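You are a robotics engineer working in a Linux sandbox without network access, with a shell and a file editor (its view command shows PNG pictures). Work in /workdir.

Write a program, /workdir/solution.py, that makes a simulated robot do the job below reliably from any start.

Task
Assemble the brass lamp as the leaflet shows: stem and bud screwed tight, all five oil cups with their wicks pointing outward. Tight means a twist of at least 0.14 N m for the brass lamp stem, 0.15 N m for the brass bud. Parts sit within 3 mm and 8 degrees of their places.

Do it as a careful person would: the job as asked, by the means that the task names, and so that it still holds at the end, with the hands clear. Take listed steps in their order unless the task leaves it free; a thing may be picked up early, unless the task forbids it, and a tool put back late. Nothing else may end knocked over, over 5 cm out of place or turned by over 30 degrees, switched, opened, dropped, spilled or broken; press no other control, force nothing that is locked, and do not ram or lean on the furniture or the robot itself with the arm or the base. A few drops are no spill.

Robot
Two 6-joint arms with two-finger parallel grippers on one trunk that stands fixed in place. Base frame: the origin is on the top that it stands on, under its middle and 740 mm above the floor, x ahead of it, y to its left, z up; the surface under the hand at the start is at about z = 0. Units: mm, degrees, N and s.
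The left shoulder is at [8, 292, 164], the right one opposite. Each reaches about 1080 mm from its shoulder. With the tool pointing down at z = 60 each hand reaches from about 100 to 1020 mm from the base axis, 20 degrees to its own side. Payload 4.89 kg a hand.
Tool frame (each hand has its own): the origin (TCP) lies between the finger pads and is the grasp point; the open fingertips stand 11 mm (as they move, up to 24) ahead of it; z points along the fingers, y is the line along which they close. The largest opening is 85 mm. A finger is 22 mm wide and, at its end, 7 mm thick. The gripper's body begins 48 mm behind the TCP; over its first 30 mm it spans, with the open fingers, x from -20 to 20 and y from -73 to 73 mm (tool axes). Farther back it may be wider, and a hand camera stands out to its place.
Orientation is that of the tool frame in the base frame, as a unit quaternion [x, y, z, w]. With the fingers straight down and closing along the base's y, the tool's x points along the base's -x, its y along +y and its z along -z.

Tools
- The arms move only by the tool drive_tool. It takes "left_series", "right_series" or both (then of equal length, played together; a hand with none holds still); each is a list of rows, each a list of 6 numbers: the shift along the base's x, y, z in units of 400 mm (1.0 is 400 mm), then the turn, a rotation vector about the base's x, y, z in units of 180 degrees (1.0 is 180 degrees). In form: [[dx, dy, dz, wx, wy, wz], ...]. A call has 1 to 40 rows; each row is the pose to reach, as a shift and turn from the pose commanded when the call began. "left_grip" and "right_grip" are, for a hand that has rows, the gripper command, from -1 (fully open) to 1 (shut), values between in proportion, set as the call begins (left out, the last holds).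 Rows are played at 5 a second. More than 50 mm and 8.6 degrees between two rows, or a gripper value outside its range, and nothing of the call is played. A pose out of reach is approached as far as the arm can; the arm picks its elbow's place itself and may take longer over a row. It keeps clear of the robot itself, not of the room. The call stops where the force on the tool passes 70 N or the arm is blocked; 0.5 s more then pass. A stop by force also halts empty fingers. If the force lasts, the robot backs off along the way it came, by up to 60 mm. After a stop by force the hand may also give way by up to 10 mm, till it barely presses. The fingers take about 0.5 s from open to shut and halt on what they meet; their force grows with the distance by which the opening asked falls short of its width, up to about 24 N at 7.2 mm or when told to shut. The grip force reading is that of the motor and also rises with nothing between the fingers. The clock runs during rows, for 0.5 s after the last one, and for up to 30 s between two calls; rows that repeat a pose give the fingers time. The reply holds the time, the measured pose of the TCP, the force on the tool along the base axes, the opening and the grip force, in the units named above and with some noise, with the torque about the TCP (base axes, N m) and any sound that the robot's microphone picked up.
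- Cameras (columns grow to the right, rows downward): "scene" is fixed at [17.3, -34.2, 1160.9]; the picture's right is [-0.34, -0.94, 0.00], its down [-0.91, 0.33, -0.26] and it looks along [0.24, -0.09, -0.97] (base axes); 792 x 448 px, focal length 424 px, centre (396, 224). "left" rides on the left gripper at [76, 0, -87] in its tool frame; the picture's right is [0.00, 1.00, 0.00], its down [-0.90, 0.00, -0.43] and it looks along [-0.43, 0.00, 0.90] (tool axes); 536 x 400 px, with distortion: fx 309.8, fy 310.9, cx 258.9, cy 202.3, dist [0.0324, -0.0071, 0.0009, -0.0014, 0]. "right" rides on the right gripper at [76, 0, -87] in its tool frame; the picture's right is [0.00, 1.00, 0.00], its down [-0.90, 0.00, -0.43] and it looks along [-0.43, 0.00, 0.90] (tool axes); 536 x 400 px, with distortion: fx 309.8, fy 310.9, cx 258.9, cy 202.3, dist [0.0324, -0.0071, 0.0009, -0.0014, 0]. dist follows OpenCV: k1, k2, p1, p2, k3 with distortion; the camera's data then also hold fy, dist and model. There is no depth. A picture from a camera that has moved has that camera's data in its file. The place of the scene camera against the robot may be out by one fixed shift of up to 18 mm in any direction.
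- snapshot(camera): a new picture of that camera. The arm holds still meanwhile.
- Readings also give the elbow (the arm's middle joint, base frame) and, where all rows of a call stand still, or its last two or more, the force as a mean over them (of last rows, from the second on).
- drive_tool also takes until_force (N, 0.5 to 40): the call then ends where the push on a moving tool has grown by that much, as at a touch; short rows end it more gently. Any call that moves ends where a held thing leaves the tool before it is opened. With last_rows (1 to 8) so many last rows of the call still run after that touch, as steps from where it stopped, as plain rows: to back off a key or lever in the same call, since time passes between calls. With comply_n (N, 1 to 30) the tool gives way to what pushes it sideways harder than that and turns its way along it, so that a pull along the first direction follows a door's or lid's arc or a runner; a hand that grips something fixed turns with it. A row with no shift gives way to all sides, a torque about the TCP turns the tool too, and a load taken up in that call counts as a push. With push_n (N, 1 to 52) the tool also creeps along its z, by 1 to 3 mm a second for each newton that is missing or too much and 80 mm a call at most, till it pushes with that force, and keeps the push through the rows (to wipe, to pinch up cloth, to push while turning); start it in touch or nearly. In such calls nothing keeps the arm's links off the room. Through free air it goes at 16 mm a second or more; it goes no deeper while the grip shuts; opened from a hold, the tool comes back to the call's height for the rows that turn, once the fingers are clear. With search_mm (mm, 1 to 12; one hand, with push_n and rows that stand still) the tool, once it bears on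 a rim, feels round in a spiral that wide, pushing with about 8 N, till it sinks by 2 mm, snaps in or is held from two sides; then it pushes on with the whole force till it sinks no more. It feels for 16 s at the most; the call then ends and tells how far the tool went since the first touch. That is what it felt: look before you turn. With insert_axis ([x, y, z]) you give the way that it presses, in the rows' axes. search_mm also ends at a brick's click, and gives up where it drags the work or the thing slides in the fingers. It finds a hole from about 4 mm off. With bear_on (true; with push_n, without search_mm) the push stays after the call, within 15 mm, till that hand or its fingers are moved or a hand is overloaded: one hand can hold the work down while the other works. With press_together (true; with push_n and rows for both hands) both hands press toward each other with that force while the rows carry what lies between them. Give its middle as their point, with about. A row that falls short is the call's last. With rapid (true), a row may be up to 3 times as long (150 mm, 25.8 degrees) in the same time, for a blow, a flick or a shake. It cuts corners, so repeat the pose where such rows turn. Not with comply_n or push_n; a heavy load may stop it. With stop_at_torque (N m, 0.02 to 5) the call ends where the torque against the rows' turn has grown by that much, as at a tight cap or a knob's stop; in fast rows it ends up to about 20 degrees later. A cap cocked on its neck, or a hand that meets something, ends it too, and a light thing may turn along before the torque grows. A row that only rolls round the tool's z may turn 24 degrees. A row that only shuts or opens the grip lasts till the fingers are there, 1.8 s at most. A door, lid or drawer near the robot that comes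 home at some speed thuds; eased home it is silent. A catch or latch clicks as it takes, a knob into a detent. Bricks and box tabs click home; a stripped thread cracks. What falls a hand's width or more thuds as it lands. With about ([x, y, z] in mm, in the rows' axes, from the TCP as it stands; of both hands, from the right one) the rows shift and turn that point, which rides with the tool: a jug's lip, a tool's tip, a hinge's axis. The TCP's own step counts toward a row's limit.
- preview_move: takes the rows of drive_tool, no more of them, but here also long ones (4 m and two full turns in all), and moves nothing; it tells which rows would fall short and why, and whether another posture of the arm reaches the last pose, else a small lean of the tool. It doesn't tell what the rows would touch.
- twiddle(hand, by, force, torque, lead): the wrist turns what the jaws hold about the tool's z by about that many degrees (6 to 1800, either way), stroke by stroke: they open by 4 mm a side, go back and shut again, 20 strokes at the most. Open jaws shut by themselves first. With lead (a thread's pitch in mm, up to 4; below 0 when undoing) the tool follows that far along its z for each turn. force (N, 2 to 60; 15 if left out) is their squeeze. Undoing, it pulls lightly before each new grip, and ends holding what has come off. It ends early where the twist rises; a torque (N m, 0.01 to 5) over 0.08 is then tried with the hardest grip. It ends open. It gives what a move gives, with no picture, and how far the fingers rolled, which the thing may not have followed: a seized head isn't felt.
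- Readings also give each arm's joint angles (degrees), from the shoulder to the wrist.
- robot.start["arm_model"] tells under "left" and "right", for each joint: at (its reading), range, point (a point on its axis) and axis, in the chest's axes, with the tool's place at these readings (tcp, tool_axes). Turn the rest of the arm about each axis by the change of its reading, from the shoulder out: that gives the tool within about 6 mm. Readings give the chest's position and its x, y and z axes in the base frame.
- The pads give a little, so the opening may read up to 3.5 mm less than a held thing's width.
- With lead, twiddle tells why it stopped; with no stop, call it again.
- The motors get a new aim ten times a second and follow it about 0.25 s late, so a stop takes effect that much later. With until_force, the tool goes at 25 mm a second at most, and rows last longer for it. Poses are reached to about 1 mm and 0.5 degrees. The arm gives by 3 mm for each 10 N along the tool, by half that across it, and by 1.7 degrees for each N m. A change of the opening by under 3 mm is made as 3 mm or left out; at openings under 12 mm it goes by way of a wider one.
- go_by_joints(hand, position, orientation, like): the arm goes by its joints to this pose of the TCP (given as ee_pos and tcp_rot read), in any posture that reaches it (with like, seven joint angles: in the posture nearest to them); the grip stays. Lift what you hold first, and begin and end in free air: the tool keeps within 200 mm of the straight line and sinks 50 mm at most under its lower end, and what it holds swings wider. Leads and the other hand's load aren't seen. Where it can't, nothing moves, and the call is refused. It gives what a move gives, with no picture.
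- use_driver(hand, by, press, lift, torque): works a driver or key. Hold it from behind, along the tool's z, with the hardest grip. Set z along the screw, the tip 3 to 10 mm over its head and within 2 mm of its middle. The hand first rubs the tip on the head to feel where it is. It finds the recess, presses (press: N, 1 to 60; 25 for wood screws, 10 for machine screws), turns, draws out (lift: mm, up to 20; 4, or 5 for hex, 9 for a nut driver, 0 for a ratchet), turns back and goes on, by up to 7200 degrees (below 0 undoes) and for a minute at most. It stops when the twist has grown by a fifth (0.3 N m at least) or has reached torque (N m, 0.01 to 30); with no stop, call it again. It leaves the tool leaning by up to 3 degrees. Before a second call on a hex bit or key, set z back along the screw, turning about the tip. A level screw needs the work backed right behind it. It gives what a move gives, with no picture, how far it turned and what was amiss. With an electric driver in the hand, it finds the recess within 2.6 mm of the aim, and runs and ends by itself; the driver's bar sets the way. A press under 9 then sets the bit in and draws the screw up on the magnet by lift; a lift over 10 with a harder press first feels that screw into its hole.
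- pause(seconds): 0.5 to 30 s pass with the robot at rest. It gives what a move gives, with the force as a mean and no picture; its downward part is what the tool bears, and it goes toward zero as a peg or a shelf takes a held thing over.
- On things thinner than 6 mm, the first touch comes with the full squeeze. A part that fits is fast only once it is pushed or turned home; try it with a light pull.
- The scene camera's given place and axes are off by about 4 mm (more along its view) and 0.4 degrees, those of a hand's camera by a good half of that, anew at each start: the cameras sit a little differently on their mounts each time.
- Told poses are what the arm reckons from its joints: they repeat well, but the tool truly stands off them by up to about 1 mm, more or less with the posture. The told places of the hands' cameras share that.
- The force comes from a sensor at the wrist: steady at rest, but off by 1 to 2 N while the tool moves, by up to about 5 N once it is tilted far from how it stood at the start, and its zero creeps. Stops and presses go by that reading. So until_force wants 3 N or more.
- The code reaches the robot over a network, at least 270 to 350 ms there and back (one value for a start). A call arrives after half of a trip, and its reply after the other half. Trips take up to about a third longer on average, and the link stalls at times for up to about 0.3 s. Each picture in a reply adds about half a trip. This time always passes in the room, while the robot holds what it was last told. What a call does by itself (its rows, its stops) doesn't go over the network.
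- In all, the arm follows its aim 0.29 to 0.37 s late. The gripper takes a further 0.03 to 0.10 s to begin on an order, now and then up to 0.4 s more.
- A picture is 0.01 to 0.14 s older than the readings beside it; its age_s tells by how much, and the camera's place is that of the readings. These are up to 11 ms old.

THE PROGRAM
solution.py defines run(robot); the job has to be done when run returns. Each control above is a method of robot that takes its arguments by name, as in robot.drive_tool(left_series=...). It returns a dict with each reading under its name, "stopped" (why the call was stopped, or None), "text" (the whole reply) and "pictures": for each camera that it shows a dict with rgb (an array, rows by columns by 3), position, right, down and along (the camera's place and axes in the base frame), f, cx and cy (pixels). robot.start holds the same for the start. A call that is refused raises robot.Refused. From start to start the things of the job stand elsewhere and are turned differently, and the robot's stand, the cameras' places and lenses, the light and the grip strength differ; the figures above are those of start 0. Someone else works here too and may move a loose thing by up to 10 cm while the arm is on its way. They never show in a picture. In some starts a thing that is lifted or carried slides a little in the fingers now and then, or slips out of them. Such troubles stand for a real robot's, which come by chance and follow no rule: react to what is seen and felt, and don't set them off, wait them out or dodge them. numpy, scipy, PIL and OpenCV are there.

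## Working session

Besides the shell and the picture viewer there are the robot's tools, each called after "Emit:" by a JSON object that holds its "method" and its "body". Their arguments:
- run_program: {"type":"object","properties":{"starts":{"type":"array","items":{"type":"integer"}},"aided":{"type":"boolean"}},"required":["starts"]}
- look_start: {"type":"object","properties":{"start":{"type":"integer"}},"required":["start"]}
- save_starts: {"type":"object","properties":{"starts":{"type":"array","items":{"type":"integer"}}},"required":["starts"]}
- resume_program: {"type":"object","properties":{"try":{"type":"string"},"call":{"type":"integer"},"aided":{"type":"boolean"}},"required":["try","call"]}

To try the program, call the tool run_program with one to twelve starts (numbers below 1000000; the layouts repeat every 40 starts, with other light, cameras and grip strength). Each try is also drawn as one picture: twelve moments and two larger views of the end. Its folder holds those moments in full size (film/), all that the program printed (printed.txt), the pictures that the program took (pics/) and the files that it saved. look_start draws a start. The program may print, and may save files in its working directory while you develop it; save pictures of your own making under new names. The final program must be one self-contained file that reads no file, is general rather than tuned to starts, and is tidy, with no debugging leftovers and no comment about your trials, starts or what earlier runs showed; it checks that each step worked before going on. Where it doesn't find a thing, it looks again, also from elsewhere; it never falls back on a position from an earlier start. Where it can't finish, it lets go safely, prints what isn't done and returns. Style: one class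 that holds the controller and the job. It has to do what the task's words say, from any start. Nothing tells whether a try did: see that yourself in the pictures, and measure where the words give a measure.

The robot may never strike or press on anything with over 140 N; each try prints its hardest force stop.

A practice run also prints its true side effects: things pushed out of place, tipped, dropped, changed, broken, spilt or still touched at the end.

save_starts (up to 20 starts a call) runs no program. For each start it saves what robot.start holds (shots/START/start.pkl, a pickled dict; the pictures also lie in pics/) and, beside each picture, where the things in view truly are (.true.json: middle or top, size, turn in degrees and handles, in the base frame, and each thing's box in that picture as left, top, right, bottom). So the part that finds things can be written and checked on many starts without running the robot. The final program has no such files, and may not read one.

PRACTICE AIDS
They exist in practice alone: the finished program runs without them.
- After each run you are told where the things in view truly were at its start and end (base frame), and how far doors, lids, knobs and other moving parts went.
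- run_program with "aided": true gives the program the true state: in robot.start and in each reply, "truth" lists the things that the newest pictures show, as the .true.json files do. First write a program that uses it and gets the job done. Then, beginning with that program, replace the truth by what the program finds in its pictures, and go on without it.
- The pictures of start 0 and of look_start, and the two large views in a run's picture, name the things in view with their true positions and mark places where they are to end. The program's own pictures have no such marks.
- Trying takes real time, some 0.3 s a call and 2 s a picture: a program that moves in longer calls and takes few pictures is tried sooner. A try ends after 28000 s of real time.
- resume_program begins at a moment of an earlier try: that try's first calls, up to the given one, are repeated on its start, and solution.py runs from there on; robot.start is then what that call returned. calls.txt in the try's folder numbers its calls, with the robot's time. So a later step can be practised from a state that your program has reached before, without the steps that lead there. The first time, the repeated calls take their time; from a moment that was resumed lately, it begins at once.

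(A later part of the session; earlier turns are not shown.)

```bash
cd /workdir && cat src/e_job.py
```

```text
    # ------------------------------------------------------------ looking

    def look(self, hand):
        """A view from a hand's camera, with the robot's own parts masked."""
        arm, other = self.arms[hand], OTHER[hand]
        picture = self.robot.snapshot(camera=hand)["pictures"][hand]
        view = make_view(picture, camera_pose(picture) @ arm.correction, arm.slack)
        view.arm, view.tool = arm, camera_pose(picture) @ invert(arm.mount)
        links = (MAST + arm_links(arm_points(arm, self.joints(hand)))[:6]
                 + arm_links(arm_points(self.arms[other], self.joints(other))))
        hide(view, [carry(view.tool, block) for block in finger_blocks(self.opening(hand))]
             + [np.vstack([start + radius * BALL, end + radius * BALL]) for start, end, radius in links])
        return view

    def outlooks(self, hand, spot, distance, dips, but):
        """Tool poses from which a hand's camera sees a spot: their bearings, postures and costs for each swing."""
        arm, sights, tools = self.arms[hand], grid(distance * np.array([1, 1.35]), range(0, 360, 20), dips), []
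        for reach, bearing, dip in sights:
            camera = shift(spot) @ turn(Z, bearing + 90) @ turn(X, 90 + dip) @ shift(0, 0, -reach) @ turn(X, -8)
            tools.append(camera @ invert(arm.mount))
        tools = np.array(tools)
        joints = arm_joints(arm, tools)[0]
        probes = spot + np.array([0 * X, X, -X, Y, -Y]) * distance / 12
        rays = np.linspace(probes, carry(tools, [arm.mount[:3, 3]]), 24, axis=2)[:, :, 2:]
        blocked = self.room_distance(rays, but) < 3
        for start, end, radius in (MAST + arm_links(arm_points(arm, joints))[:6]
                                   + arm_links(arm_points(self.arms[OTHER[hand]], self.parked(0)))[:4]):
            blocked |= capsule_distance(rays, start.reshape(-1, 1, 1, 3), end.reshape(-1, 1, 1, 3), radius) < 10
        costs = 60 * blocked.any(2).mean(1) + 40 * (sights[:, 0] / distance - 1) + np.abs(sights[:, 2] - dips[0]) / 3
        return SimpleNamespace(hand=hand, tools=tools, joints=joints, bearings=sights[:, 1],
                               costs=costs + self.strain(hand, tools, FULL_OPENING, (20, 35)))

    def look_round(self, spot, distance, count, dips=(58, 70, 45, 32), hands=HANDS, but=None):
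        """Views of a spot from several sides."""
        choices, views = [self.outlooks(hand, np.array(spot, float), distance, dips, but) for hand in hands], []
        for _ in range(count + 4):
            costs = np.array([choice.costs + 14 * (choice.hand != self.active)
                              + (np.abs(choice.joints - self.joints(choice.hand)) * (1, 1, 1, 1, 1, 0.6)).max(1) / 15
                              for choice in choices])
            which, swing, index = np.unravel_index(costs.argmin(), costs.shape)
            if len(views) == count or np.isinf(costs.min()):
                break
            choice = choices[which]
            if self.visit(choice.hand, swing, choice.tools[index], FULL_OPENING):
                views.append(self.look(choice.hand))
            for other in choices:
                apart = np.abs(wrap(other.bearings - choice.bearings[index]))
                other.costs += np.maximum(60 - apart, 0) + np.maximum(min(320 / count, 120) - apart, 0) / 4
        return views

    def locate_lamp(self, views):
        """Updates the lamp's pose, also if it has been moved; tells whether the views show it."""
        lamp = track(self.lamp, views, ON_TABLE, 2)
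        if lamp.quality < GOOD:
            moved = find_lamp(lamp.kind, views, lamp.pose[:3, 3], 120)
            lamp = moved if moved.quality > 1.25 * lamp.quality else lamp
        if lamp.quality > LIKELY:
            self.lamp = make_thing(lamp.kind, lamp.pose)
        return lamp.quality > LIKELY

    def calibrate(self, hand):
        """Finds how a camera really sits on its hand, from views of the foot from four sides."""
        arm = self.arms[hand]
        for _ in range(3):
            views = self.look_round(middle_of(self.lamp), 250, 4, (70, 58), (hand,))
            if len(views) > 2 and self.locate_lamp(views):
                foot = fit(self.lamp, [altered(view, slack=0.5) for view in views], (0.1, 0.1, 1, 30, 30, 0.1),
                           (6, 5, 4, 3, 2, 2, 1.5, 1, 1, 1), shift(self.lamp.pose[:2, 3], 0), (0.2, 0.2, 0.2, 3, 3, 3))
                if foot.quality > GOOD:
                    self.lamp, arm.correction, arm.slack = make_thing(foot.kind, foot.pose), foot.mount_error, 0.5
                    return

    def unmounted(self):
        """The kinds of the parts that are still to go on the lamp, in their order."""
        return PARTS[len(self.lamp.kind) - 1:] if self.lamp else PARTS

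    def unfound(self):
        found = [part.kind for part in self.loose]
        return [kind for kind in dict.fromkeys(self.unmounted()) if found.count(kind) < self.unmounted().count(kind)]

    def take_stock(self, views):
        """Forgets the loose parts that the views show to be gone, and looks for new ones on the table and on the lamp."""
        self.loose = [part for part in self.loose if brass_share(part, views) > 0.5]
        self.discover(views, TABLE, (-2, 26))
        if self.unfound():
            seat = SEAT_HEIGHTS[self.unfound()[0]]
            above = (*(self.lamp.pose[:2, 3:] + np.arange(-96, 97, 6)), seat + np.array([-5, 10, 25, 40]))
            self.discover(views, above, (seat - 25, seat + 30))

    def discover(self, views, axes, floors):
        """Recognises the missing parts that show within a grid."""
        tried = []
        while self.unfound() and len(tried) < 20:
            shown = [screened(view, self.things()) for view in views]
            spots = [spot for spot in brass_spots(shown, axes) if all(length(spot - old) > 12 for old in tried)]
            if not spots:
                break
            for spot in spots:
                near = best_views(shown, spot)
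                if len(near) > 1 and self.unfound() and all(thing_distance(part, spot) > 12 for part in self.loose):
                    part = max((recognise(kind, near, spot, max(14, 0.4 * shape_of(kind).size), floors)
                                for kind in self.unfound()), key=lambda thing: thing.evidence)
                    if part.evidence > (10 if part.quality > GOOD else 20):
                        self.loose.append(make_thing(part.kind, part.pose))
            tried += spots

    def survey(self, dips):
        """Looks the whole table over from high up; tells whether the lamp's foot is there."""
        views = [screened(view, []) for spot in OVERVIEW for view in self.look_round(spot, 500, 2, dips)]
        lamps = (find_lamp(self.lamp.kind if self.lamp else (("foot", 0),), best_views(views, spot), spot, 50)
                 for spot in brass_spots(views, TABLE)[:3] if best_views(views, spot))
        lamp = next((lamp for lamp in lamps if lamp.quality > LIKELY), None)
        if lamp:
            self.lamp = make_thing(lamp.kind, lamp.pose)
            for hand in (self.active, OTHER[self.active]):
                if self.arms[hand].slack > 1:
                    self.calibrate(hand)
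            for view in views:
                view.pose, view.slack = view.tool @ view.arm.mount @ view.arm.correction, view.arm.slack + 0.7
            self.scenery = find_flat("board", views, 2) + find_flat("leaflet", views, 1)
            self.take_stock(views)
        return lamp is not None

    def look_about(self, spot):
        """Looks for parts round a spot on the table."""
        views = self.look_round(spot, 330, 3, (50, 35, 65))
        if views and length(spot - self.lamp.pose[:3, 3]) < 200:
            self.locate_lamp(views)
        if views:
            self.take_stock(views)

    def forget(self, part):
        self.loose = [other for other in self.loose if other is not part]

    def examine(self, part):
        """A part's pose from two close views, or None; a weak fit counts only where it bears out what was thought."""
        middle, floor = middle_of(part), carry(part.pose, part.shape.points)[:, 2].min()
        views = self.look_round(middle, 150 + 0.8 * part.shape.size, 2, but=part)
        if len(views) < 2:
            return None
        if length((middle - self.lamp.pose[:3, 3])[:2]) < 100:
            self.locate_lamp([screened(view, [part]) for view in views])
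        views = [screened(view, self.things(part), part) for view in views]
        seen = recognise(part.kind, views, middle, 14, (max(floor - 12, -2), floor + 10), part)
        expected = length(middle_of(seen) - middle) < 10 and length(seen.pose[:3, 2] - part.pose[:3, 2]) < 0.2
        if seen.quality > (LIKELY if expected else GOOD):
            return make_thing(seen.kind, seen.pose)
        for view in views:
            view.arm.mishaps.append(view.tool)
        return None

    def find(self, kind):
        """A loose part of a kind, freshly examined; where it is missing, the search widens step by step."""
        places = [None] + NOOKS + [None]
        for _ in range(len(places) + 8):
            part = next((part for part in self.loose if part.kind == kind), None)
            if part:
                seen = self.examine(part)
                self.forget(part)
                if seen:
                    self.loose.insert(0, seen)
                    return seen
                self.look_about(middle_of(part) * (1, 1, 0.25) + 20 * Z)
            elif not places:
                break
            elif spot := places.pop(0):
                self.look_about(spot)
            else:
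                self.survey((60, 72) if places else (50, 80))
        return None

    # ------------------------------------------------------------ planning

    def lamp_seats(self, held):
        """The poses in which a held part may go on the lamp."""
        if held.kind == "cup":
            return [self.lamp.pose @ seat_of("cup", socket) for socket in range(5) if ("cup", socket) not in self.lamp.kind]
        yaws = range(-180, 180, 72 if held.kind == "bracket" else 30)
        return [shift(self.lamp.pose[:2, 3], SEAT_HEIGHTS[held.kind]) @ turn(Z, yaw) for yaw in yaws]

    def table_seats(self, held):
        """Poses on free parts of the table, as near to upright as the grip on a held part allows."""
        spots, grip = grid(range(170, 440, 30), range(-330, 331, 30), [15]), invert(held.pose)
        free = np.min([thing_distance(thing, spots) for thing in self.things()], 0)
        spots = spots[np.argsort(length(spots - (300, 0, 0)) / 20 - np.minimum(free, held.shape.size + 45))[:3]]
        attitude = turn(unit(np.cross(Z, grip[:3, 2])), max(lean(grip @ DOWN) - 50, 0))
        attitude[2, 3] = -carry(attitude, held.shape.points)[:, 2].min()
        return [shift(spot[:2], 0) @ turn(Z, yaw) @ attitude for spot in spots for yaw in range(0, 360, 45)]

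    def seat_strain(self, hand, grip, tools):
        """How awkward it is, for each swing, to come down to each tool pose, let go and draw back."""
        ways = [tools @ shift(0, 0, grip.advance), tools @ shift(0, 0, -25), tools @ shift(0, 0, -grip.way),
                shift(0, 0, 25) @ tools, shift(0, 0, 75) @ tools]
        return self.strain(hand, ways, grip.opening, TIGHT).reshape(len(SWINGS), len(ways), -1).max(1)

    def plan(self, part, grips, seats_for=None, limit=np.inf):
        """The easiest way to take hold of a part and to bring it to one of the seats, or None."""
        tools = part.pose @ np.array([grip.pose for grip in grips])
        tilts, options = lean(tools @ DOWN), []
        for hand in HANDS:
            joints, good = arm_joints(self.arms[hand], tools)
            costs = (tilts / 15) ** 2 + np.abs(joints[:, 5]) / 40 + 5 * (hand != self.active) + [grip.cost for grip in grips]
            options += [(costs[k], k, hand) for k in np.flatnonzero(good & (tilts < 68))]
        best = SimpleNamespace(cost=limit, hand=None)
        for cost, k, hand in sorted(options):
            if cost >= best.cost - 3:
                break
            grip = grips[k]
            way = np.array([tools[k] @ shift(0, 0, z) for z in (grip.advance, -12, -25, -40, -grip.way)])
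            fingers = carry(way, gripper_points(grip.opening))
            if fingers[..., 2].min() < TIGHT[0] or thing_distance(part, fingers).min() < 1:
                continue
            costs = cost + self.strain(hand, [*way, shift(0, 0, 20) @ way[3]], grip.opening, TIGHT, but=part).max(1)
            if seats_for and costs.min() < best.cost:
                seats = np.array(seats_for(make_thing(part.kind, invert(grip.pose))))
                costs = costs + self.seat_strain(hand, grip, seats @ grip.pose).min(1)
            if costs.min() < best.cost:
                best = SimpleNamespace(cost=costs.min(), hand=hand, swing=costs.argmin(), grip=grip, seats_for=seats_for)
        return best if best.hand else None

    def choose_seat(self, hand, seats_for):
        """The seat that is easiest for the part as it is really held, or None."""
        arm = self.arms[hand]
        if not self.still_holds(hand):
            return None
        seats = np.array(seats_for(arm.held))
        tools = seats @ invert(arm.held.pose)
        costs = self.seat_strain(hand, arm.grip, tools)[self.swing] + length(arm_joints(arm, tools)[0] - self.joints(hand)) / 30
        return seats[costs.argmin()] if np.isfinite(costs.min()) else None

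    def way_out(self, part):
        """The short move along the table that leaves most room round a part."""
        directions = np.array([level(angle) for angle in range(0, 360, 20)])
        moves = directions * (30 if part.kind == "cup" else 20)
        halo = (carry(part.pose, part.shape.points[::5])[:, None] + 15 * directions[::3]).reshape(-1, 3)
        halo = halo + np.array([moves / 2, moves])[:, :, None]
        room = np.minimum(self.room_distance(halo, part), 20).mean((0, 2))
        roots = [link for arm in self.arms.values() for link in arm_links(arm_points(arm, PARKED))[:2]]
        for link in MAST + roots:
            room += np.minimum(capsule_distance(middle_of(part) + moves, *link), 130) / 25
        return moves[room.argmax()]

    # ------------------------------------------------------------ handling

    def reach_for(self, part, plan, doubt):
        """Brings the open jaws round a part, after a last look at it; tells whether they got there."""
        hand, grip = plan.hand, plan.grip
        if not self.visit(hand, plan.swing, part.pose @ grip.pose @ shift(0, 0, -grip.way), grip.opening):
            return False
        self.arms[hand].grip = grip
        view = screened(self.look(hand), [thing for thing in self.things() if length(middle_of(thing) - middle_of(part)) > 8])
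        seen = fit(part, [view], doubt, expected=part.pose)
        if seen.quality < LIKELY:
            return False
        goal = seen.pose @ grip.pose
        if self.follow(hand, [goal @ shift(0, 0, -grip.way)] * 2) and self.slide(hand, goal, 4, until_force=6):
            return True
        self.arms[hand].mishaps.append(goal)
        self.slide(hand, goal @ shift(0, 0, -grip.way), 10)
        return False

    def note_released(self, hand):
        """Counts the part that a hand held as loose again, where it was last."""
        arm = self.arms[hand]
        self.loose.insert(0, make_thing(arm.held.kind, self.tool(hand) @ arm.held.pose))
        arm.held = None

    def still_holds(self, hand):
        if self.arms[hand].held and self.opening(hand) < 1.5:
            self.note_released(hand)
        return self.arms[hand].held is not None

    def let_go(self, hand):
        """Opens the jaws and draws back."""
        grip = self.arms[hand].grip
        if self.arms[hand].held:
            self.note_released(hand)
        self.set_jaws(hand, grip.opening)
        self.slide(hand, self.tool(hand) @ shift(0, 0, -grip.way), 12)

    def track_held(self, hand, view):
        """Updates how the part sits in the jaws; tells whether the view shows that.

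        One picture says little about the distance along the line of sight, so that is kept unless the part has slid.
        """
        arm = self.arms[hand]
        sight = middle_of(arm.gripped) - arm.mount[:3, 3]
        frame = turn(Y, heading(sight[[2, 0]]))
        view = screened(view, [self.lamp], make_thing(arm.held.kind, view.tool @ arm.held.pose))
        view = altered(view, pose=invert(view.tool @ frame) @ view.pose, slack=0.1)
        gripped = make_thing(arm.gripped.kind, invert(frame) @ arm.gripped.pose)
        held = fit(gripped, [view], GRIPPED, (2, 1.5, 1, 1, 1, 1), gripped.pose)
        if held.quality < SURE:
            slid = track(gripped, [view], SLID, 8)
            if slid.quality > GOOD and slid.evidence > 1.5 * max(held.evidence, 0) + 10:
                held, arm.gripped = slid, make_thing(slid.kind, frame @ slid.pose)
        if held.quality > LIKELY:
            arm.held = make_thing(held.kind, frame @ held.pose)
        return held.quality > LIKELY

    def pick(self, part, plan):
        """Grips a part and lifts it off; tells whether it is in the jaws."""
        hand, arm = plan.hand, self.arms[plan.hand]
        if not self.reach_for(part, plan, (2, 2, 2, 1, 1, 1)):
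            return False
        self.set_jaws(hand, 0)
        tool = self.tool(hand)
        if -5 < self.opening(hand) - plan.grip.width < 3:
            self.forget(part)
            arm.held = arm.gripped = make_thing(part.kind, invert(plan.grip.pose))
            self.slide(hand, shift(0, 0, 18 if lean(part.pose) < 15 else 5) @ tool, 3, until_force=12)
            if not self.reading["stopped"]:
                self.slide(hand, self.tool(hand) @ shift(0, 0, -45), 5, until_force=12)
            if not self.still_holds(hand) or not self.reading["stopped"]:
                return self.still_holds(hand)
            self.slide(hand, tool, 2, until_force=5)
        arm.mishaps.append(tool)
        self.let_go(hand)
        return False

    def drag(self, part):
        """Presses on a part with the shut fingers and draws it into the open; tells whether there was a way to."""
        move, points = self.way_out(part), carry(part.pose, part.shape.points)
        spot = points[points[:, 2] > points[:, 2].max() - 3].mean(0)
        attitudes = grid(range(0, 360, 30), range(-30, 31, 15))
        tools = np.array([shift(spot) @ turn(Z, yaw) @ turn(Y, tilt) @ DOWN @ shift(0, 0, -fingertip(0)) for yaw, tilt in attitudes])
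        ways = [tools, shift(move) @ tools, tools @ shift(0, 0, -60), shift(move) @ tools @ shift(0, 0, -60)]
        costs = np.array([self.strain(hand, ways, 0, TIGHT, but=part).reshape(len(SWINGS), len(ways), -1).max(1)
                          + 5 * (hand != self.active) for hand in HANDS]) + (attitudes[:, 1] / 5) ** 2
        which, swing, index = np.unravel_index(costs.argmin(), costs.shape)
        hand, goal = HANDS[which], tools[index]
        if np.isinf(costs.min()) or not self.visit(hand, swing, goal @ shift(0, 0, -60), 0):
            return False
        self.slide(hand, goal @ shift(0, 0, 12), 3, until_force=4)
        if self.reading["stopped"]:
            self.slide(hand, shift(move) @ self.tool(hand), 3, push_n=5)
        self.arms[hand].mishaps.append(goal)
        self.slide(hand, self.tool(hand) @ shift(0, 0, -60), 8)
        self.forget(part)
        self.look_about(middle_of(part) + move)
        return True

    def sight_seat(self, hand, seat):
        """From one picture, the tool pose that puts the held part on the lamp's seat nearest to a given one, or None."""
        view = self.look(hand)
        if not self.track_held(hand, view):
            return None
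        held = self.arms[hand].held
        view = screened(view, [make_thing(held.kind, view.tool @ held.pose)])
        before = self.lamp.pose
        if not self.locate_lamp([view]):
            return None
        seat = shift(self.lamp.pose[:3, 3] - before[:3, 3]) @ seat
        seat = min(self.lamp_seats(held), key=lambda other: length((other - seat)[:3].ravel()))
        return seat @ invert(held.pose)

    def insert(self, hand, goal):
        """Lowers the held part by feel; tells whether it went in.

        Where it meets a rim it tries again close by: first the way that the rim pushes it, then round the lowest touch.
        """
        rim, entered, home = DEPTHS[self.arms[hand].held.kind]
        offsets, heights, free = list(FEELING), [], None
        for _ in range(len(FEELING) + 4):
            offset, above = offsets.pop(0), (heights or [rim])[-1] + 4
            raised = shift(self.tool(hand)[:2, 3] - goal[:2, 3], above) @ goal
            self.follow(hand, self.line(self.tool(hand), raised, 6) + [shift(offset, above) @ goal] * 2)
            free, pushes = self.force(hand) if free is None else free, sum(height < entered for height in heights)
            if self.still_holds(hand):
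                self.slide(hand, shift(offset, -3) @ goal, 1.5, until_force=4 + 2 * pushes)
            *here, height = self.tool(hand)[:3, 3] - goal[:3, 3]
            aside = (self.force(hand) - free)[:2]
            if height < entered or length(aside) > 1.2:
                offsets.insert(0, offset + 0.6 * aside / max(length(aside), 1.5))
            elif height < min(heights, default=rim - 1) - 0.7:
                offsets = [here + step for step in FEELING]
            heights.append(height)
            if not (self.still_holds(hand) and offsets and home + 2 < height < rim + 3 and pushes + (height < entered) < 3):
                break
        return self.still_holds(hand) and height < entered

    def put_on_lamp(self, hand):
        """Carries the held part to the lamp and sets it in its seat; tells whether the hand is empty."""
        arm = self.arms[hand]
        for _ in range(3):
            seat = self.choose_seat(hand, self.lamp_seats)
            if seat is None:
                break
            clear = self.lamp.shape.skin[:, 2].max() + 18 - seat[2, 3]
            if not self.travel(hand, shift(0, 0, clear) @ seat @ invert(arm.held.pose)):
                continue
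            goal = self.sight_seat(hand, seat) if self.still_holds(hand) else None
            if goal is None or length((goal - self.tool(hand))[:2, 3]) > 15:
                continue
            rim = DEPTHS[arm.held.kind][0]
            if self.slide(hand, shift(0, 0, clear) @ goal, 5) and self.slide(hand, shift(0, 0, rim + 12) @ goal, 5, until_force=6):
                goal = self.sight_seat(hand, seat)
                if goal is not None and self.insert(hand, goal):
                    self.let_go(hand)
                    break
            self.slide(hand, shift(0, 0, 45) @ self.tool(hand), 6)
        return not self.still_holds(hand)

    def put_down(self, hand):
        """Sets the held part on a free part of the table, or else on what is below it."""
        arm = self.arms[hand]
        for _ in range(3):
            seat = self.choose_seat(hand, self.table_seats)
            if seat is None or self.travel(hand, shift(0, 0, 45) @ seat @ invert(arm.held.pose)):
                break
        if self.still_holds(hand):
            height = carry(self.tool(hand) @ arm.held.pose, arm.held.shape.points)[:, 2].min()
            self.slide(hand, shift(0, 0, -height - 5) @ self.tool(hand), 2, until_force=4)
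            self.let_go(hand)

    def bring(self, part):
        """Takes a part to the lamp or, where no grip allows that, to a better place and attitude on the table.

        Tells whether anything could be tried.
        """
        grips = grips_for(part.kind)
        plan = self.plan(part, [grip for grip in grips if grip.width != WALL], self.lamp_seats, 120)
        if not plan or plan.cost > 70:
            plan = self.plan(part, grips, self.table_seats, plan.cost - 30 if plan else np.inf) or plan
        if (not plan or plan.cost > 130) and middle_of(part)[2] < 60 and self.drag(part):
            return True
        if plan and self.pick(part, plan):
            self.track_held(plan.hand, self.look(plan.hand))
            if plan.seats_for == self.table_seats or not self.put_on_lamp(plan.hand):
                self.put_down(plan.hand)
        return plan is not None

    def twiddle(self, hand, angle, torque):
        """Turns what is between the jaws; tells whether the twist rose to the torque."""
        self.reading = self.robot.twiddle(hand=hand, by=angle, force=20, torque=torque, lead=np.copysign(PITCH, angle))
        return "twist" in (self.reading["stopped"] or "")

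    def screw(self, part, undo):
        """Screws down a part that stands on its thread, or undoes one that is cocked; tells whether it came tight."""
        upright = make_thing(part.kind, shift(self.lamp.pose[:2, 3], part.pose[2, 3]))
        known = self.loose
        self.loose = [upright if other is part else other for other in known]
        plan = self.plan(upright, [grip for grip in grips_for(part.kind) if grip.pitch == 0])
        tight = False
        if plan and self.reach_for(upright, plan, (0.1, 0.1, 1, 0.7, 0.7, 1)):
            if undo:
                self.twiddle(plan.hand, -900, 2 * FINAL_TORQUE)
            elif tight := any(self.twiddle(plan.hand, 900, RUN_DOWN_TORQUE) for _ in range(3)):
                self.twiddle(plan.hand, 90, FINAL_TORQUE)
            self.let_go(plan.hand)
        self.loose = known
        return tight

    # ------------------------------------------------------------ the steps

    def misfit(self, part):
        """For the nearest free seat: its socket, and how far the part is aside, above and turned from it."""
        sockets = [k for k in range(5 if part.kind == "cup" else 1) if (part.kind, k) not in self.lamp.kind]
        offsets = {k: invert(self.lamp.pose @ seat_of(part.kind, k)) @ part.pose for k in sockets}
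        socket = min(sockets, key=lambda k: length(offsets[k][:3, 3]))
        offset = offsets[socket]
        turned = length(rotation_between(np.eye(4), offset)) if part.kind == "cup" else lean(offset)
        return SimpleNamespace(socket=socket, aside=length(offset[:2, 3]), above=offset[2, 3], turned=turned)

    def mount(self, kind):
        """Puts one more part on the lamp, looking after each move at what came of it; tells whether it sits."""
        turns, tight = 0, kind not in THREADED
        for attempt in range(1, 20):
            part = self.find(kind)
            if not part:
                break
            off = self.misfit(part)
            if off.aside < 2.5 and abs(off.above) < 2 and off.turned < 5 and tight:
                yaw = heading((part if kind == "bracket" else self.lamp).pose[:3, 0])
                self.lamp = make_thing(self.lamp.kind + ((kind, off.socket),), shift(self.lamp.pose[:3, 3]) @ turn(Z, yaw))
                self.loose = sorted(self.loose[1:], key=lambda other: length(middle_of(other) - self.lamp.pose[:3, 3]))
                return True
            if kind in THREADED and off.aside < 4 and off.above < DEPTHS[kind][1] + 1 and off.turned < 10 and turns < 3:
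                tight, turns = self.screw(part, undo=tight), turns + 1
            else:
                turns, tight = 0, kind not in THREADED
                if not self.bring(part):
                    self.loose.append(self.loose.pop(0))
                if attempt % 7 == 0:
                    self.park(self.active)
                    self.loose = []
        return False

    def inspect(self):
        """Looks the finished lamp over; cups that no longer sit right count as loose again."""
        views = self.look_round(self.lamp.pose[:3, 3] + 140 * Z, 240, 3)
        if not views or not self.locate_lamp(views):
            return
        for place in self.lamp.kind[4:]:
            seat = self.lamp.pose @ seat_of(*place)
            cup = track(make_thing("cup", seat), views, (3, 3, 8, 2, 2, 2))
            if cup.quality < LIKELY or length((cup.pose - seat)[:3, 3]) > 3 or length(rotation_between(seat, cup.pose)) > 6.5:
                self.lamp = make_thing(tuple(other for other in self.lamp.kind if other != place), self.lamp.pose)
                self.loose.insert(0, make_thing("cup", cup.pose))

    def assemble(self):
        for hand in HANDS:
            self.slide(hand, shift(0, 0, max(400 - self.tool(hand)[2, 3], 0)) @ self.tool(hand), 45)
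        if not any(self.survey(dips) for dips in ((72, 60), (60, 72), (50, 80))):
            return
        for _ in range(3):
            if not all(map(self.mount, self.unmounted())):
                return
            self.inspect()
            if not self.unmounted():
                return

    def finish(self):
        """Leaves the hands empty and clear, and says what isn't done."""
        if self.unmounted():
            print("Not done; still to go on the lamp:", ", ".join(self.unmounted()))
        else:
            print("The lamp is assembled.")
        self.put_down(self.active)
        for hand in (self.active, OTHER[self.active]):
            self.park(hand)


def run(robot):
    assembler = LampAssembler(robot)
    try:
        assembler.assemble()
    except robot.Refused as refusal:
        print("The robot refused a move:", refusal)
    assembler.finish()
```

```bash
cd /workdir && cat src/a_geometry.py src/b_shapes.py
```

```text
"""Assembles the brass lamp: stem, bracket, bud and five oil cups.

Poses are 4x4 matrices in the base frame; lengths are in mm and angles in degrees.
"""
import functools
import itertools
from types import SimpleNamespace

import cv2
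import numpy as np
from scipy import ndimage, sparse
from scipy.spatial.transform import Rotation

X, Y, Z = np.eye(3)
HANDS = ("left", "right")
OTHER = {"left": "right", "right": "left"}


# ---------------------------------------------------------------- poses

def shift(*offset):
    pose = np.eye(4)
    pose[:3, 3] = np.hstack(offset)
    return pose


def turn(axis, angle=1.0):
    pose = np.eye(4)
    pose[:3, :3] = cv2.Rodrigues(np.radians(angle) * np.asarray(axis, float))[0]
    return pose


def invert(pose):
    return np.linalg.inv(pose)


def carry(pose, points):
    """Points moved by a pose, or by each of a stack of poses."""
    points = np.asarray(points, float)
    if pose.ndim == 2:
        return points @ pose[:3, :3].T + pose[:3, 3]
    return points @ pose[:, :3, :3].transpose(0, 2, 1) + pose[:, None, :3, 3]


def length(vectors):
    return np.sqrt((np.asarray(vectors, float) ** 2).sum(-1))


def unit(vectors):
    return vectors / np.maximum(length(vectors), 1e-9)[..., None]


def rotation_between(start, end):
    """The rotation vector, in base axes, that turns one pose into another."""
    return Rotation.from_matrix(end[:3, :3] @ start[:3, :3].T).as_rotvec(degrees=True)


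def heading(vector):
    return np.degrees(np.arctan2(vector[1], vector[0]))


def level(angle):
    return np.array([np.cos(np.radians(angle)), np.sin(np.radians(angle)), 0.0])


def wrap(angle, period=360.0):
    return (angle + period / 2) % period - period / 2


def lean(pose):
    """The angle between a pose's z and the vertical."""
    return np.degrees(np.arccos(np.clip(pose[..., 2, 2], -1, 1)))


def blend(start, end, share):
    """The pose part of the way along the straight move between two poses."""
    pose = turn(rotation_between(start, end), share) @ start
    pose[:3, 3] = start[:3, 3] + share * (end[:3, 3] - start[:3, 3])
    return pose


def grid(*axes):
    return np.stack(np.meshgrid(*axes, indexing="ij"), -1).reshape(-1, len(axes))


def resample(path, step):
    path = np.asarray(path, float)
    pieces = [np.linspace(a, b, max(int(np.ceil(length(b - a) / step)), 1), endpoint=False) for a, b in zip(path, path[1:])]
    return np.vstack(pieces + [path[-1:]])


DOWN = np.diag([-1.0, 1.0, -1.0, 1.0])


# ---------------------------------------------------------------- the arms

UPPER_ARM, FOREARM, WRIST, TOOL = 425.0, 392.0, 100.0, 242.0
SHOULDER_OFFSET, FOREARM_OFFSET, WRIST_OFFSET = 138.0, 7.0, 134.0
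JOINT_RANGE = np.array([[-165, 165], [-90, 107], [14, 158], [-60, 268], [15, 165], [-170, 170]])


def arm_points(arm, joints):
    """The joints' places and the tool's pose for each row of six joint angles."""
    swing, shoulder, elbow, pitch, yaw, roll = np.radians(np.atleast_2d(joints)).T[:, :, None]
    ahead = np.cos(swing) * X + arm.side * np.sin(swing) * Y
    aside = arm.side * np.cross(Z, ahead)
    slope = shoulder + elbow - pitch
    wrist_axis = np.cos(slope) * ahead - np.sin(slope) * Z
    tool_z = np.cos(yaw) * aside - np.sin(yaw) * (np.sin(slope) * ahead + np.cos(slope) * Z)
    tool_x = -np.cos(roll) * wrist_axis - arm.side * np.sin(roll) * np.cross(tool_z, wrist_axis)
    upper = UPPER_ARM * (np.sin(shoulder) * ahead + np.cos(shoulder) * Z)
    fore = FOREARM * (np.sin(shoulder + elbow) * ahead + np.cos(shoulder + elbow) * Z)
    at = SimpleNamespace(aside=aside, wrist_axis=wrist_axis, tool_z=tool_z)
    at.base = arm.base + 0 * ahead
    at.shoulder = at.base + SHOULDER_OFFSET * aside
    at.upper_end = at.shoulder + upper
    at.elbow = at.base + upper + FOREARM_OFFSET * aside
    at.fore_end = at.elbow + fore
    at.wrist = at.base + upper + fore + WRIST_OFFSET * aside
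    at.flange = at.wrist + WRIST * wrist_axis
    at.tool = np.tile(np.eye(4), (len(ahead), 1, 1))
    at.tool[:, :3] = np.stack([tool_x, np.cross(tool_z, tool_x), tool_z, at.flange + TOOL * tool_z], -1)
    return at


def arm_joints(arm, tools):
    """The joint angles, elbow up, for each tool pose, and whether the arm reaches it."""
    tools = np.asarray(tools).reshape(-1, 4, 4)
    tool_x, tool_z = tools[:, :3, 0], tools[:, :3, 2]
    flange = tools[:, :3, 3] - TOOL * tool_z - arm.base
    radius = length(flange[:, :2])
    swing = arm.side * np.arctan2(flange[:, 1], flange[:, 0]) - np.arcsin(np.minimum(WRIST_OFFSET / radius, 1))
    ahead = np.cos(swing)[:, None] * X + arm.side * np.sin(swing)[:, None] * Y
    yaw = np.arccos(np.clip((tool_z * arm.side * np.cross(Z, ahead)).sum(1), -1, 1))
    slope = np.arctan2(-(tool_z * ahead).sum(1), -tool_z[:, 2])
    wrist_axis = np.cos(slope)[:, None] * ahead - np.sin(slope)[:, None] * Z
    wrist = flange - WRIST * wrist_axis
    out, up = (wrist * ahead).sum(1), wrist[:, 2]
    bend = (out ** 2 + up ** 2 - UPPER_ARM ** 2 - FOREARM ** 2) / (2 * UPPER_ARM * FOREARM)
    elbow = np.arccos(np.clip(bend, -1, 1))
    shoulder = np.arctan2(out, up) - np.arctan2(FOREARM * np.sin(elbow), UPPER_ARM + FOREARM * np.cos(elbow))
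    roll = arm.side * np.arctan2(-(np.cross(wrist_axis, tool_x) * tool_z).sum(1), -(wrist_axis * tool_x).sum(1))
    joints = np.degrees(np.stack([swing, shoulder, elbow, shoulder + elbow - slope, yaw, roll], 1))
    joints[:, 0] = wrap(joints[:, 0])
    within = ((joints > JOINT_RANGE[:, 0]) & (joints < JOINT_RANGE[:, 1])).all(1)
    return joints, within & (radius > WRIST_OFFSET + 25)


def arm_links(at):
    """The links as capsules (end, end, radius), from the base out to the gripper's body."""
    return [(at.base - 170 * Z, at.base - 130 * Z, 74), (at.base - 100 * Z, at.base + 20 * Z, 60),
            (at.base + 38 * at.aside, at.shoulder + 20 * at.aside, 60), (at.shoulder, at.upper_end, 50),
            (at.elbow + 20 * at.aside, at.upper_end + 9 * at.aside, 55), (at.elbow, at.fore_end, 40),
            (at.fore_end - 20 * at.aside, at.wrist, 42), (at.wrist - 20 * at.wrist_axis, at.flange, 42),
            (at.flange - 20 * at.tool_z, at.flange + (TOOL - 100) * at.tool_z, 42)]


def capsule_distance(points, start, end, radius):
    line = end - start
    share = np.clip(((points - start) * line).sum(-1) / (line * line).sum(-1), 0, 1)
    return length(points - start - share[..., None] * line) - radius


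def box_distance(points, low, high):
    beyond = np.maximum(np.asarray(low) - points, points - np.asarray(high))
    return length(np.maximum(beyond, 0)) + np.minimum(beyond.max(-1), 0)


MAST = [(np.array([0.0, 0, 0]), np.array([0.0, 0, 60]), 48),
        (np.array([-90.0, 0, 120]), np.array([30.0, 0, 125]), 28),
        (np.array([-15.0, 0, 125]), np.array([-140.0, 0, 1000]), 22),
        (np.array([-140.0, 0, 1050]), np.array([30.0, 0, 1100]), 90)]


# ---------------------------------------------------------------- the gripper

FULL_OPENING = 85.0


def fingertip(opening):
    """How far the fingertips stand ahead of the TCP."""
    return np.interp(opening, [0, 26, 42, 60, 72, 85], [24.0, 23.6, 22.1, 18.6, 15.3, 10.9])


def finger_blocks(opening):
    """The corners of convex blocks that make up the two fingers, in the tool frame."""
    tip, half = fingertip(opening), opening / 2
    sections = [(tip, 7, half, half + 7), (tip - 4, 11, half, half + 7), (tip - 8, 11, half, half + 10),
                (tip - 24, 11, half, half + 14), (tip - 38, 14, half, half + 22),
                (tip - 48, 19, half + 2, half + 31), (-62, 20, 14, 63 + 0.12 * opening)]
    rings = [[(sx * x, y, z) for sx in (-1, 1) for y in (inner, outer)] for z, x, inner, outer in sections]
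    return [np.array(near + far) * (1, side, 1) for side in (-1, 1) for near, far in zip(rings, rings[1:])]


@functools.cache
def gripper_points(opening):
    """Points on the fingers, the body and the camera, in the tool frame."""
    points = []
    for block in finger_blocks(opening):
        step = 6 if block[0, 2] > 0 else 13
        for ring in np.linspace(block[:4], block[4:], int((block[0, 2] - block[4, 2]) / step) + 1, endpoint=False):
            points.append(resample(ring[[0, 1, 3, 2, 0]], step + 2)[:-1])
    points.append(grid((-20, 0, 20), (-28, -14, 0, 14, 28), (-48,)))
    points.append(grid((-20, 0, 20), (-70, -45, 45, 70), (-80,)))
    points.append([(x, y, z) for x, z in ((52, -92), (76, -80), (100, -69), (112, -95), (90, -125), (60, -135))
                   for y in (-24, 0, 24)])
    return np.vstack(points)
# ---------------------------------------------------------------- the shapes of things
# A part's z runs up its axis from its lowest point; a cup's spout and one arm of the bracket point along x.
# The lamp, as far as it is built, is one thing: its kind is a tuple of places, each (kind of part, socket).

BRASS, WOOD, WHITE = 0.53, 0.2, 0.0
SEAT_HEIGHTS = {"foot": 0.0, "stem": 36.0, "bracket": 121.0, "bud": 147.0, "cup": 130.0}
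SOCKET_CIRCLE = 68.0
BOARD_SIZE, BOARD_TOP = (280, 240), 20.0
LEAFLET_SIZE, LEAFLET_DEPTH = (326, 420), 193.0
LEAFLET_FACE = turn(Y, -54) @ shift(LEAFLET_SIZE[0] / 2, 0, 0)
PROFILES = {
    "foot": [(0, 0), (74, 0), (74, 4.4), (73, 6.4), (71, 7.6), (66, 8), (64.5, 10.3), (61, 13), (50, 19.4), (34, 22.5), (32, 27),
             (19, 32.5), (19, 36), (4, 36), (4, 46), (3, 47), (0, 47)],
    "stem": [(0, 0), (16, 0), (16, 5), (12, 9.2), (12, 14), (8, 19), (8, 26.3), (13, 30.2), (8, 34.5), (9, 42.5), (14.7, 49.5),
             (14.7, 73.5), (9.4, 77.8), (14, 81.4), (14, 85), (4.9, 85), (4.9, 109.8), (4, 110.4), (4, 119.2), (3, 120.8),
             (0, 120.8)],
    "hub": [(5.3, 13), (5.3, 0), (15, 0), (15, 10), (14.8, 24.3), (14.1, 26), (5.3, 26), (5.3, 13)],
    "socket": [(0, 3), (2.8, 3.4), (8.4, 8.3), (8.4, 20), (4.2, 20), (4.2, 9), (0, 9)],
    "arm": [(13, 0, 6.1), (26, 0, 8.7), (42, 0, 4.5), (53, 0, 5.9), (61.3, 0, 12)],
    "bud": [(0, 0), (12, 0), (12, 3.1), (8.8, 6.3), (8.9, 9.1), (13.2, 15), (13.1, 25.6), (8.4, 34.4), (3.8, 40), (1.2, 45.6),
            (0, 45.6)],
    "cup": [(0, 0), (3, 0), (3.9, 1), (3.9, 11.2), (8, 11.2), (16.2, 14.5), (20, 18.7), (21.1, 29.2), (19.4, 29.2),
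            (18.4, 20.3), (12, 16), (0, 15)],
    "spout": [(0, 9), (8, 6.8), (16, 4.3), (24, 1.4), (32, 0)],
    "wick": [(-7.9, 3.8, 17.9), (11.2, -0.1, 20.2), (31.1, 0, 32.4)],
}
RADII = {"arm": 2.75, "wick": 1.65}
SPINS = {"cup": 360, "bracket": 72}


def lathe(profile, swell=lambda radius, height, angle: 0):
    """A surface of revolution, as rings of points."""
    radius, height = resample(profile, 4).T[:, :, None]
    angle = np.linspace(-np.pi, np.pi, 4 * int(radius.max() ** 0.5 * 3.4), endpoint=False)
    radius = radius + swell(radius, height, angle)
    return np.stack(np.broadcast_arrays(radius * np.cos(angle), radius * np.sin(angle), height), -1)


def rod(path, radius):
    """A round rod along a path, as rings of points."""
    path = resample(path, 3)
    across = unit(np.cross(Y, np.gradient(path, axis=0)))
    angle = np.linspace(0, 2 * np.pi, 16, endpoint=False)[:, None]
    rings = path[:, None] + radius * (np.cos(angle) * across[:, None] + np.sin(angle) * Y)
    return np.concatenate([0 * rings[:1] + path[0], rings, 0 * rings[:1] + path[-1]])


def slab(width, depth, thickness):
    outline = resample(np.array([(1, -1), (1, 1), (-1, 1), (-1, -1), (1, -1)]) * (width / 2, depth / 2), 8)[:-1]
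    return np.array([np.insert(outline * scale, 2, z, axis=1) for scale, z in ((0, 0), (1, 0), (1, thickness), (0, thickness))])


def spout(radius, height, angle):
    return np.interp(np.degrees(np.abs(angle)), *np.transpose(PROFILES["spout"])) \
        * np.clip((height - 19) / 10.2, 0, 1) * np.clip((radius - 12) / 6, 0, 1)


def mesh_edges(rings, colour):
    """Each edge of a mesh as a row: middle, direction, the normals of its two faces, colour."""
    beside = np.roll(rings, -1, 1)
    normals = unit(np.cross(beside[:-1] - rings[1:], beside[1:] - rings[:-1]))
    groups = [(rings[1:-1], beside[1:-1], normals[:-1], normals[1:]), (rings[:-1], rings[1:], np.roll(normals, 1, 1), normals)]
    return np.vstack([np.concatenate([(a + b) / 2, b - a, first, second, 0 * a[..., :1] + colour], -1).reshape(-1, 13)
                      for a, b, first, second in groups])


def mesh_skin(rings, step):
    """Points that cover a mesh."""
    rings = np.concatenate([rings, rings[:, :1]], 1)
    around = int(length(np.diff(rings, axis=1)).max() / step + 1) * (rings.shape[1] - 1)
    bands = np.vstack([np.linspace(a, b, int(length(b - a).max() / step) + 2) for a, b in zip(rings, rings[1:])])
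    return ndimage.zoom(bands, (1, around / rings.shape[1], 1), order=1).reshape(-1, 3)


def distances_from(solid):
    """For each cell of a block, how many cells away the nearest solid one is."""
    nearest = ndimage.distance_transform_edt(~solid, return_distances=False, return_indices=True)
    return np.sqrt(sum((found - own).astype(np.float32) ** 2 for found, own in zip(nearest, np.indices(solid.shape, np.int32, True))))


def make_shape(meshes, step, spin):
    """Edges, surface points and a distance table of a thing that looks alike after a turn by spin."""
    skin = np.vstack([mesh_skin(rings, step) for rings, _ in meshes])
    edges = np.vstack([mesh_edges(rings, colour) for rings, colour in meshes])
    cell, corner = 1.4 * step, skin.min(0) - 30
    solid = np.zeros(np.ceil((skin.max(0) + 30 - corner) / cell).astype(int), bool)
    solid[tuple(np.round((skin - corner) / cell).astype(int).T)] = True
    table = distances_from(ndimage.binary_fill_holes(solid)) * cell
    middle = np.array([0, 0, skin[:, 2].max() / 2])
    return SimpleNamespace(
        skin=skin, step=step, edges=edges, table=table.astype(np.float16), cell=cell, corner=corner, spin=spin,
        middle=middle, size=length(skin - middle).max(), colour=meshes[0][1],
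        points=skin[np.unique(np.round(skin / 4).astype(int) @ (1, 1 << 12, 1 << 24), return_index=True)[1]])


def seat_of(kind, socket):
    """The pose of a part in the lamp's frame."""
    return turn(Z, 72 * socket) @ shift(SOCKET_CIRCLE * (kind == "cup"), 0, SEAT_HEIGHTS[kind])


def meshes_of(kind):
    if isinstance(kind, tuple):
        return [(carry(seat_of(*place), rings), colour) for place in kind for rings, colour in meshes_of(place[0])]
    if kind == "cup":
        return [(lathe(PROFILES["cup"], spout), BRASS), (rod(PROFILES["wick"], RADII["wick"]), WHITE)]
    if kind == "bracket":
        arm = [rod(PROFILES["arm"], RADII["arm"]), lathe(PROFILES["socket"]) + SOCKET_CIRCLE * X]
        return [(lathe(PROFILES["hub"]), BRASS)] + [(carry(turn(Z, 72 * k), rings), BRASS) for k in range(5) for rings in arm]
    if kind == "board":
        return [(slab(*BOARD_SIZE, BOARD_TOP), WOOD)]
    if kind == "leaflet":
        return [(carry(LEAFLET_FACE, slab(*LEAFLET_SIZE, 1)), WHITE)]
    return [(lathe(PROFILES[kind]), BRASS)]


@functools.lru_cache(9)
def shape_of(kind):
    if isinstance(kind, tuple):
        return make_shape(meshes_of(kind), 1.2, max(SPINS.get(part, 0) for part, _ in kind))
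    return make_shape(meshes_of(kind), {"bracket": 0.8, "board": 2.0, "leaflet": 4.0}.get(kind, 0.6), SPINS.get(kind, 0))


def make_thing(kind, pose):
    return SimpleNamespace(kind=kind, pose=pose, shape=shape_of(kind))


def middle_of(thing):
    return carry(thing.pose, thing.shape.middle)


def thing_distance(thing, points):
    """The distance from points to a thing."""
    shape = thing.shape
    cells = (carry(invert(thing.pose), points) - shape.corner) / shape.cell
    nearest = np.clip(cells, 0, np.array(shape.table.shape) - 1)
    distance = shape.table[tuple(np.moveaxis(np.round(nearest).astype(int), -1, 0))].astype(float)
    beyond = length(cells - nearest) * shape.cell
    return np.sqrt(distance ** 2 + beyond * (beyond + 1.7 * np.minimum(distance, 35)))
```

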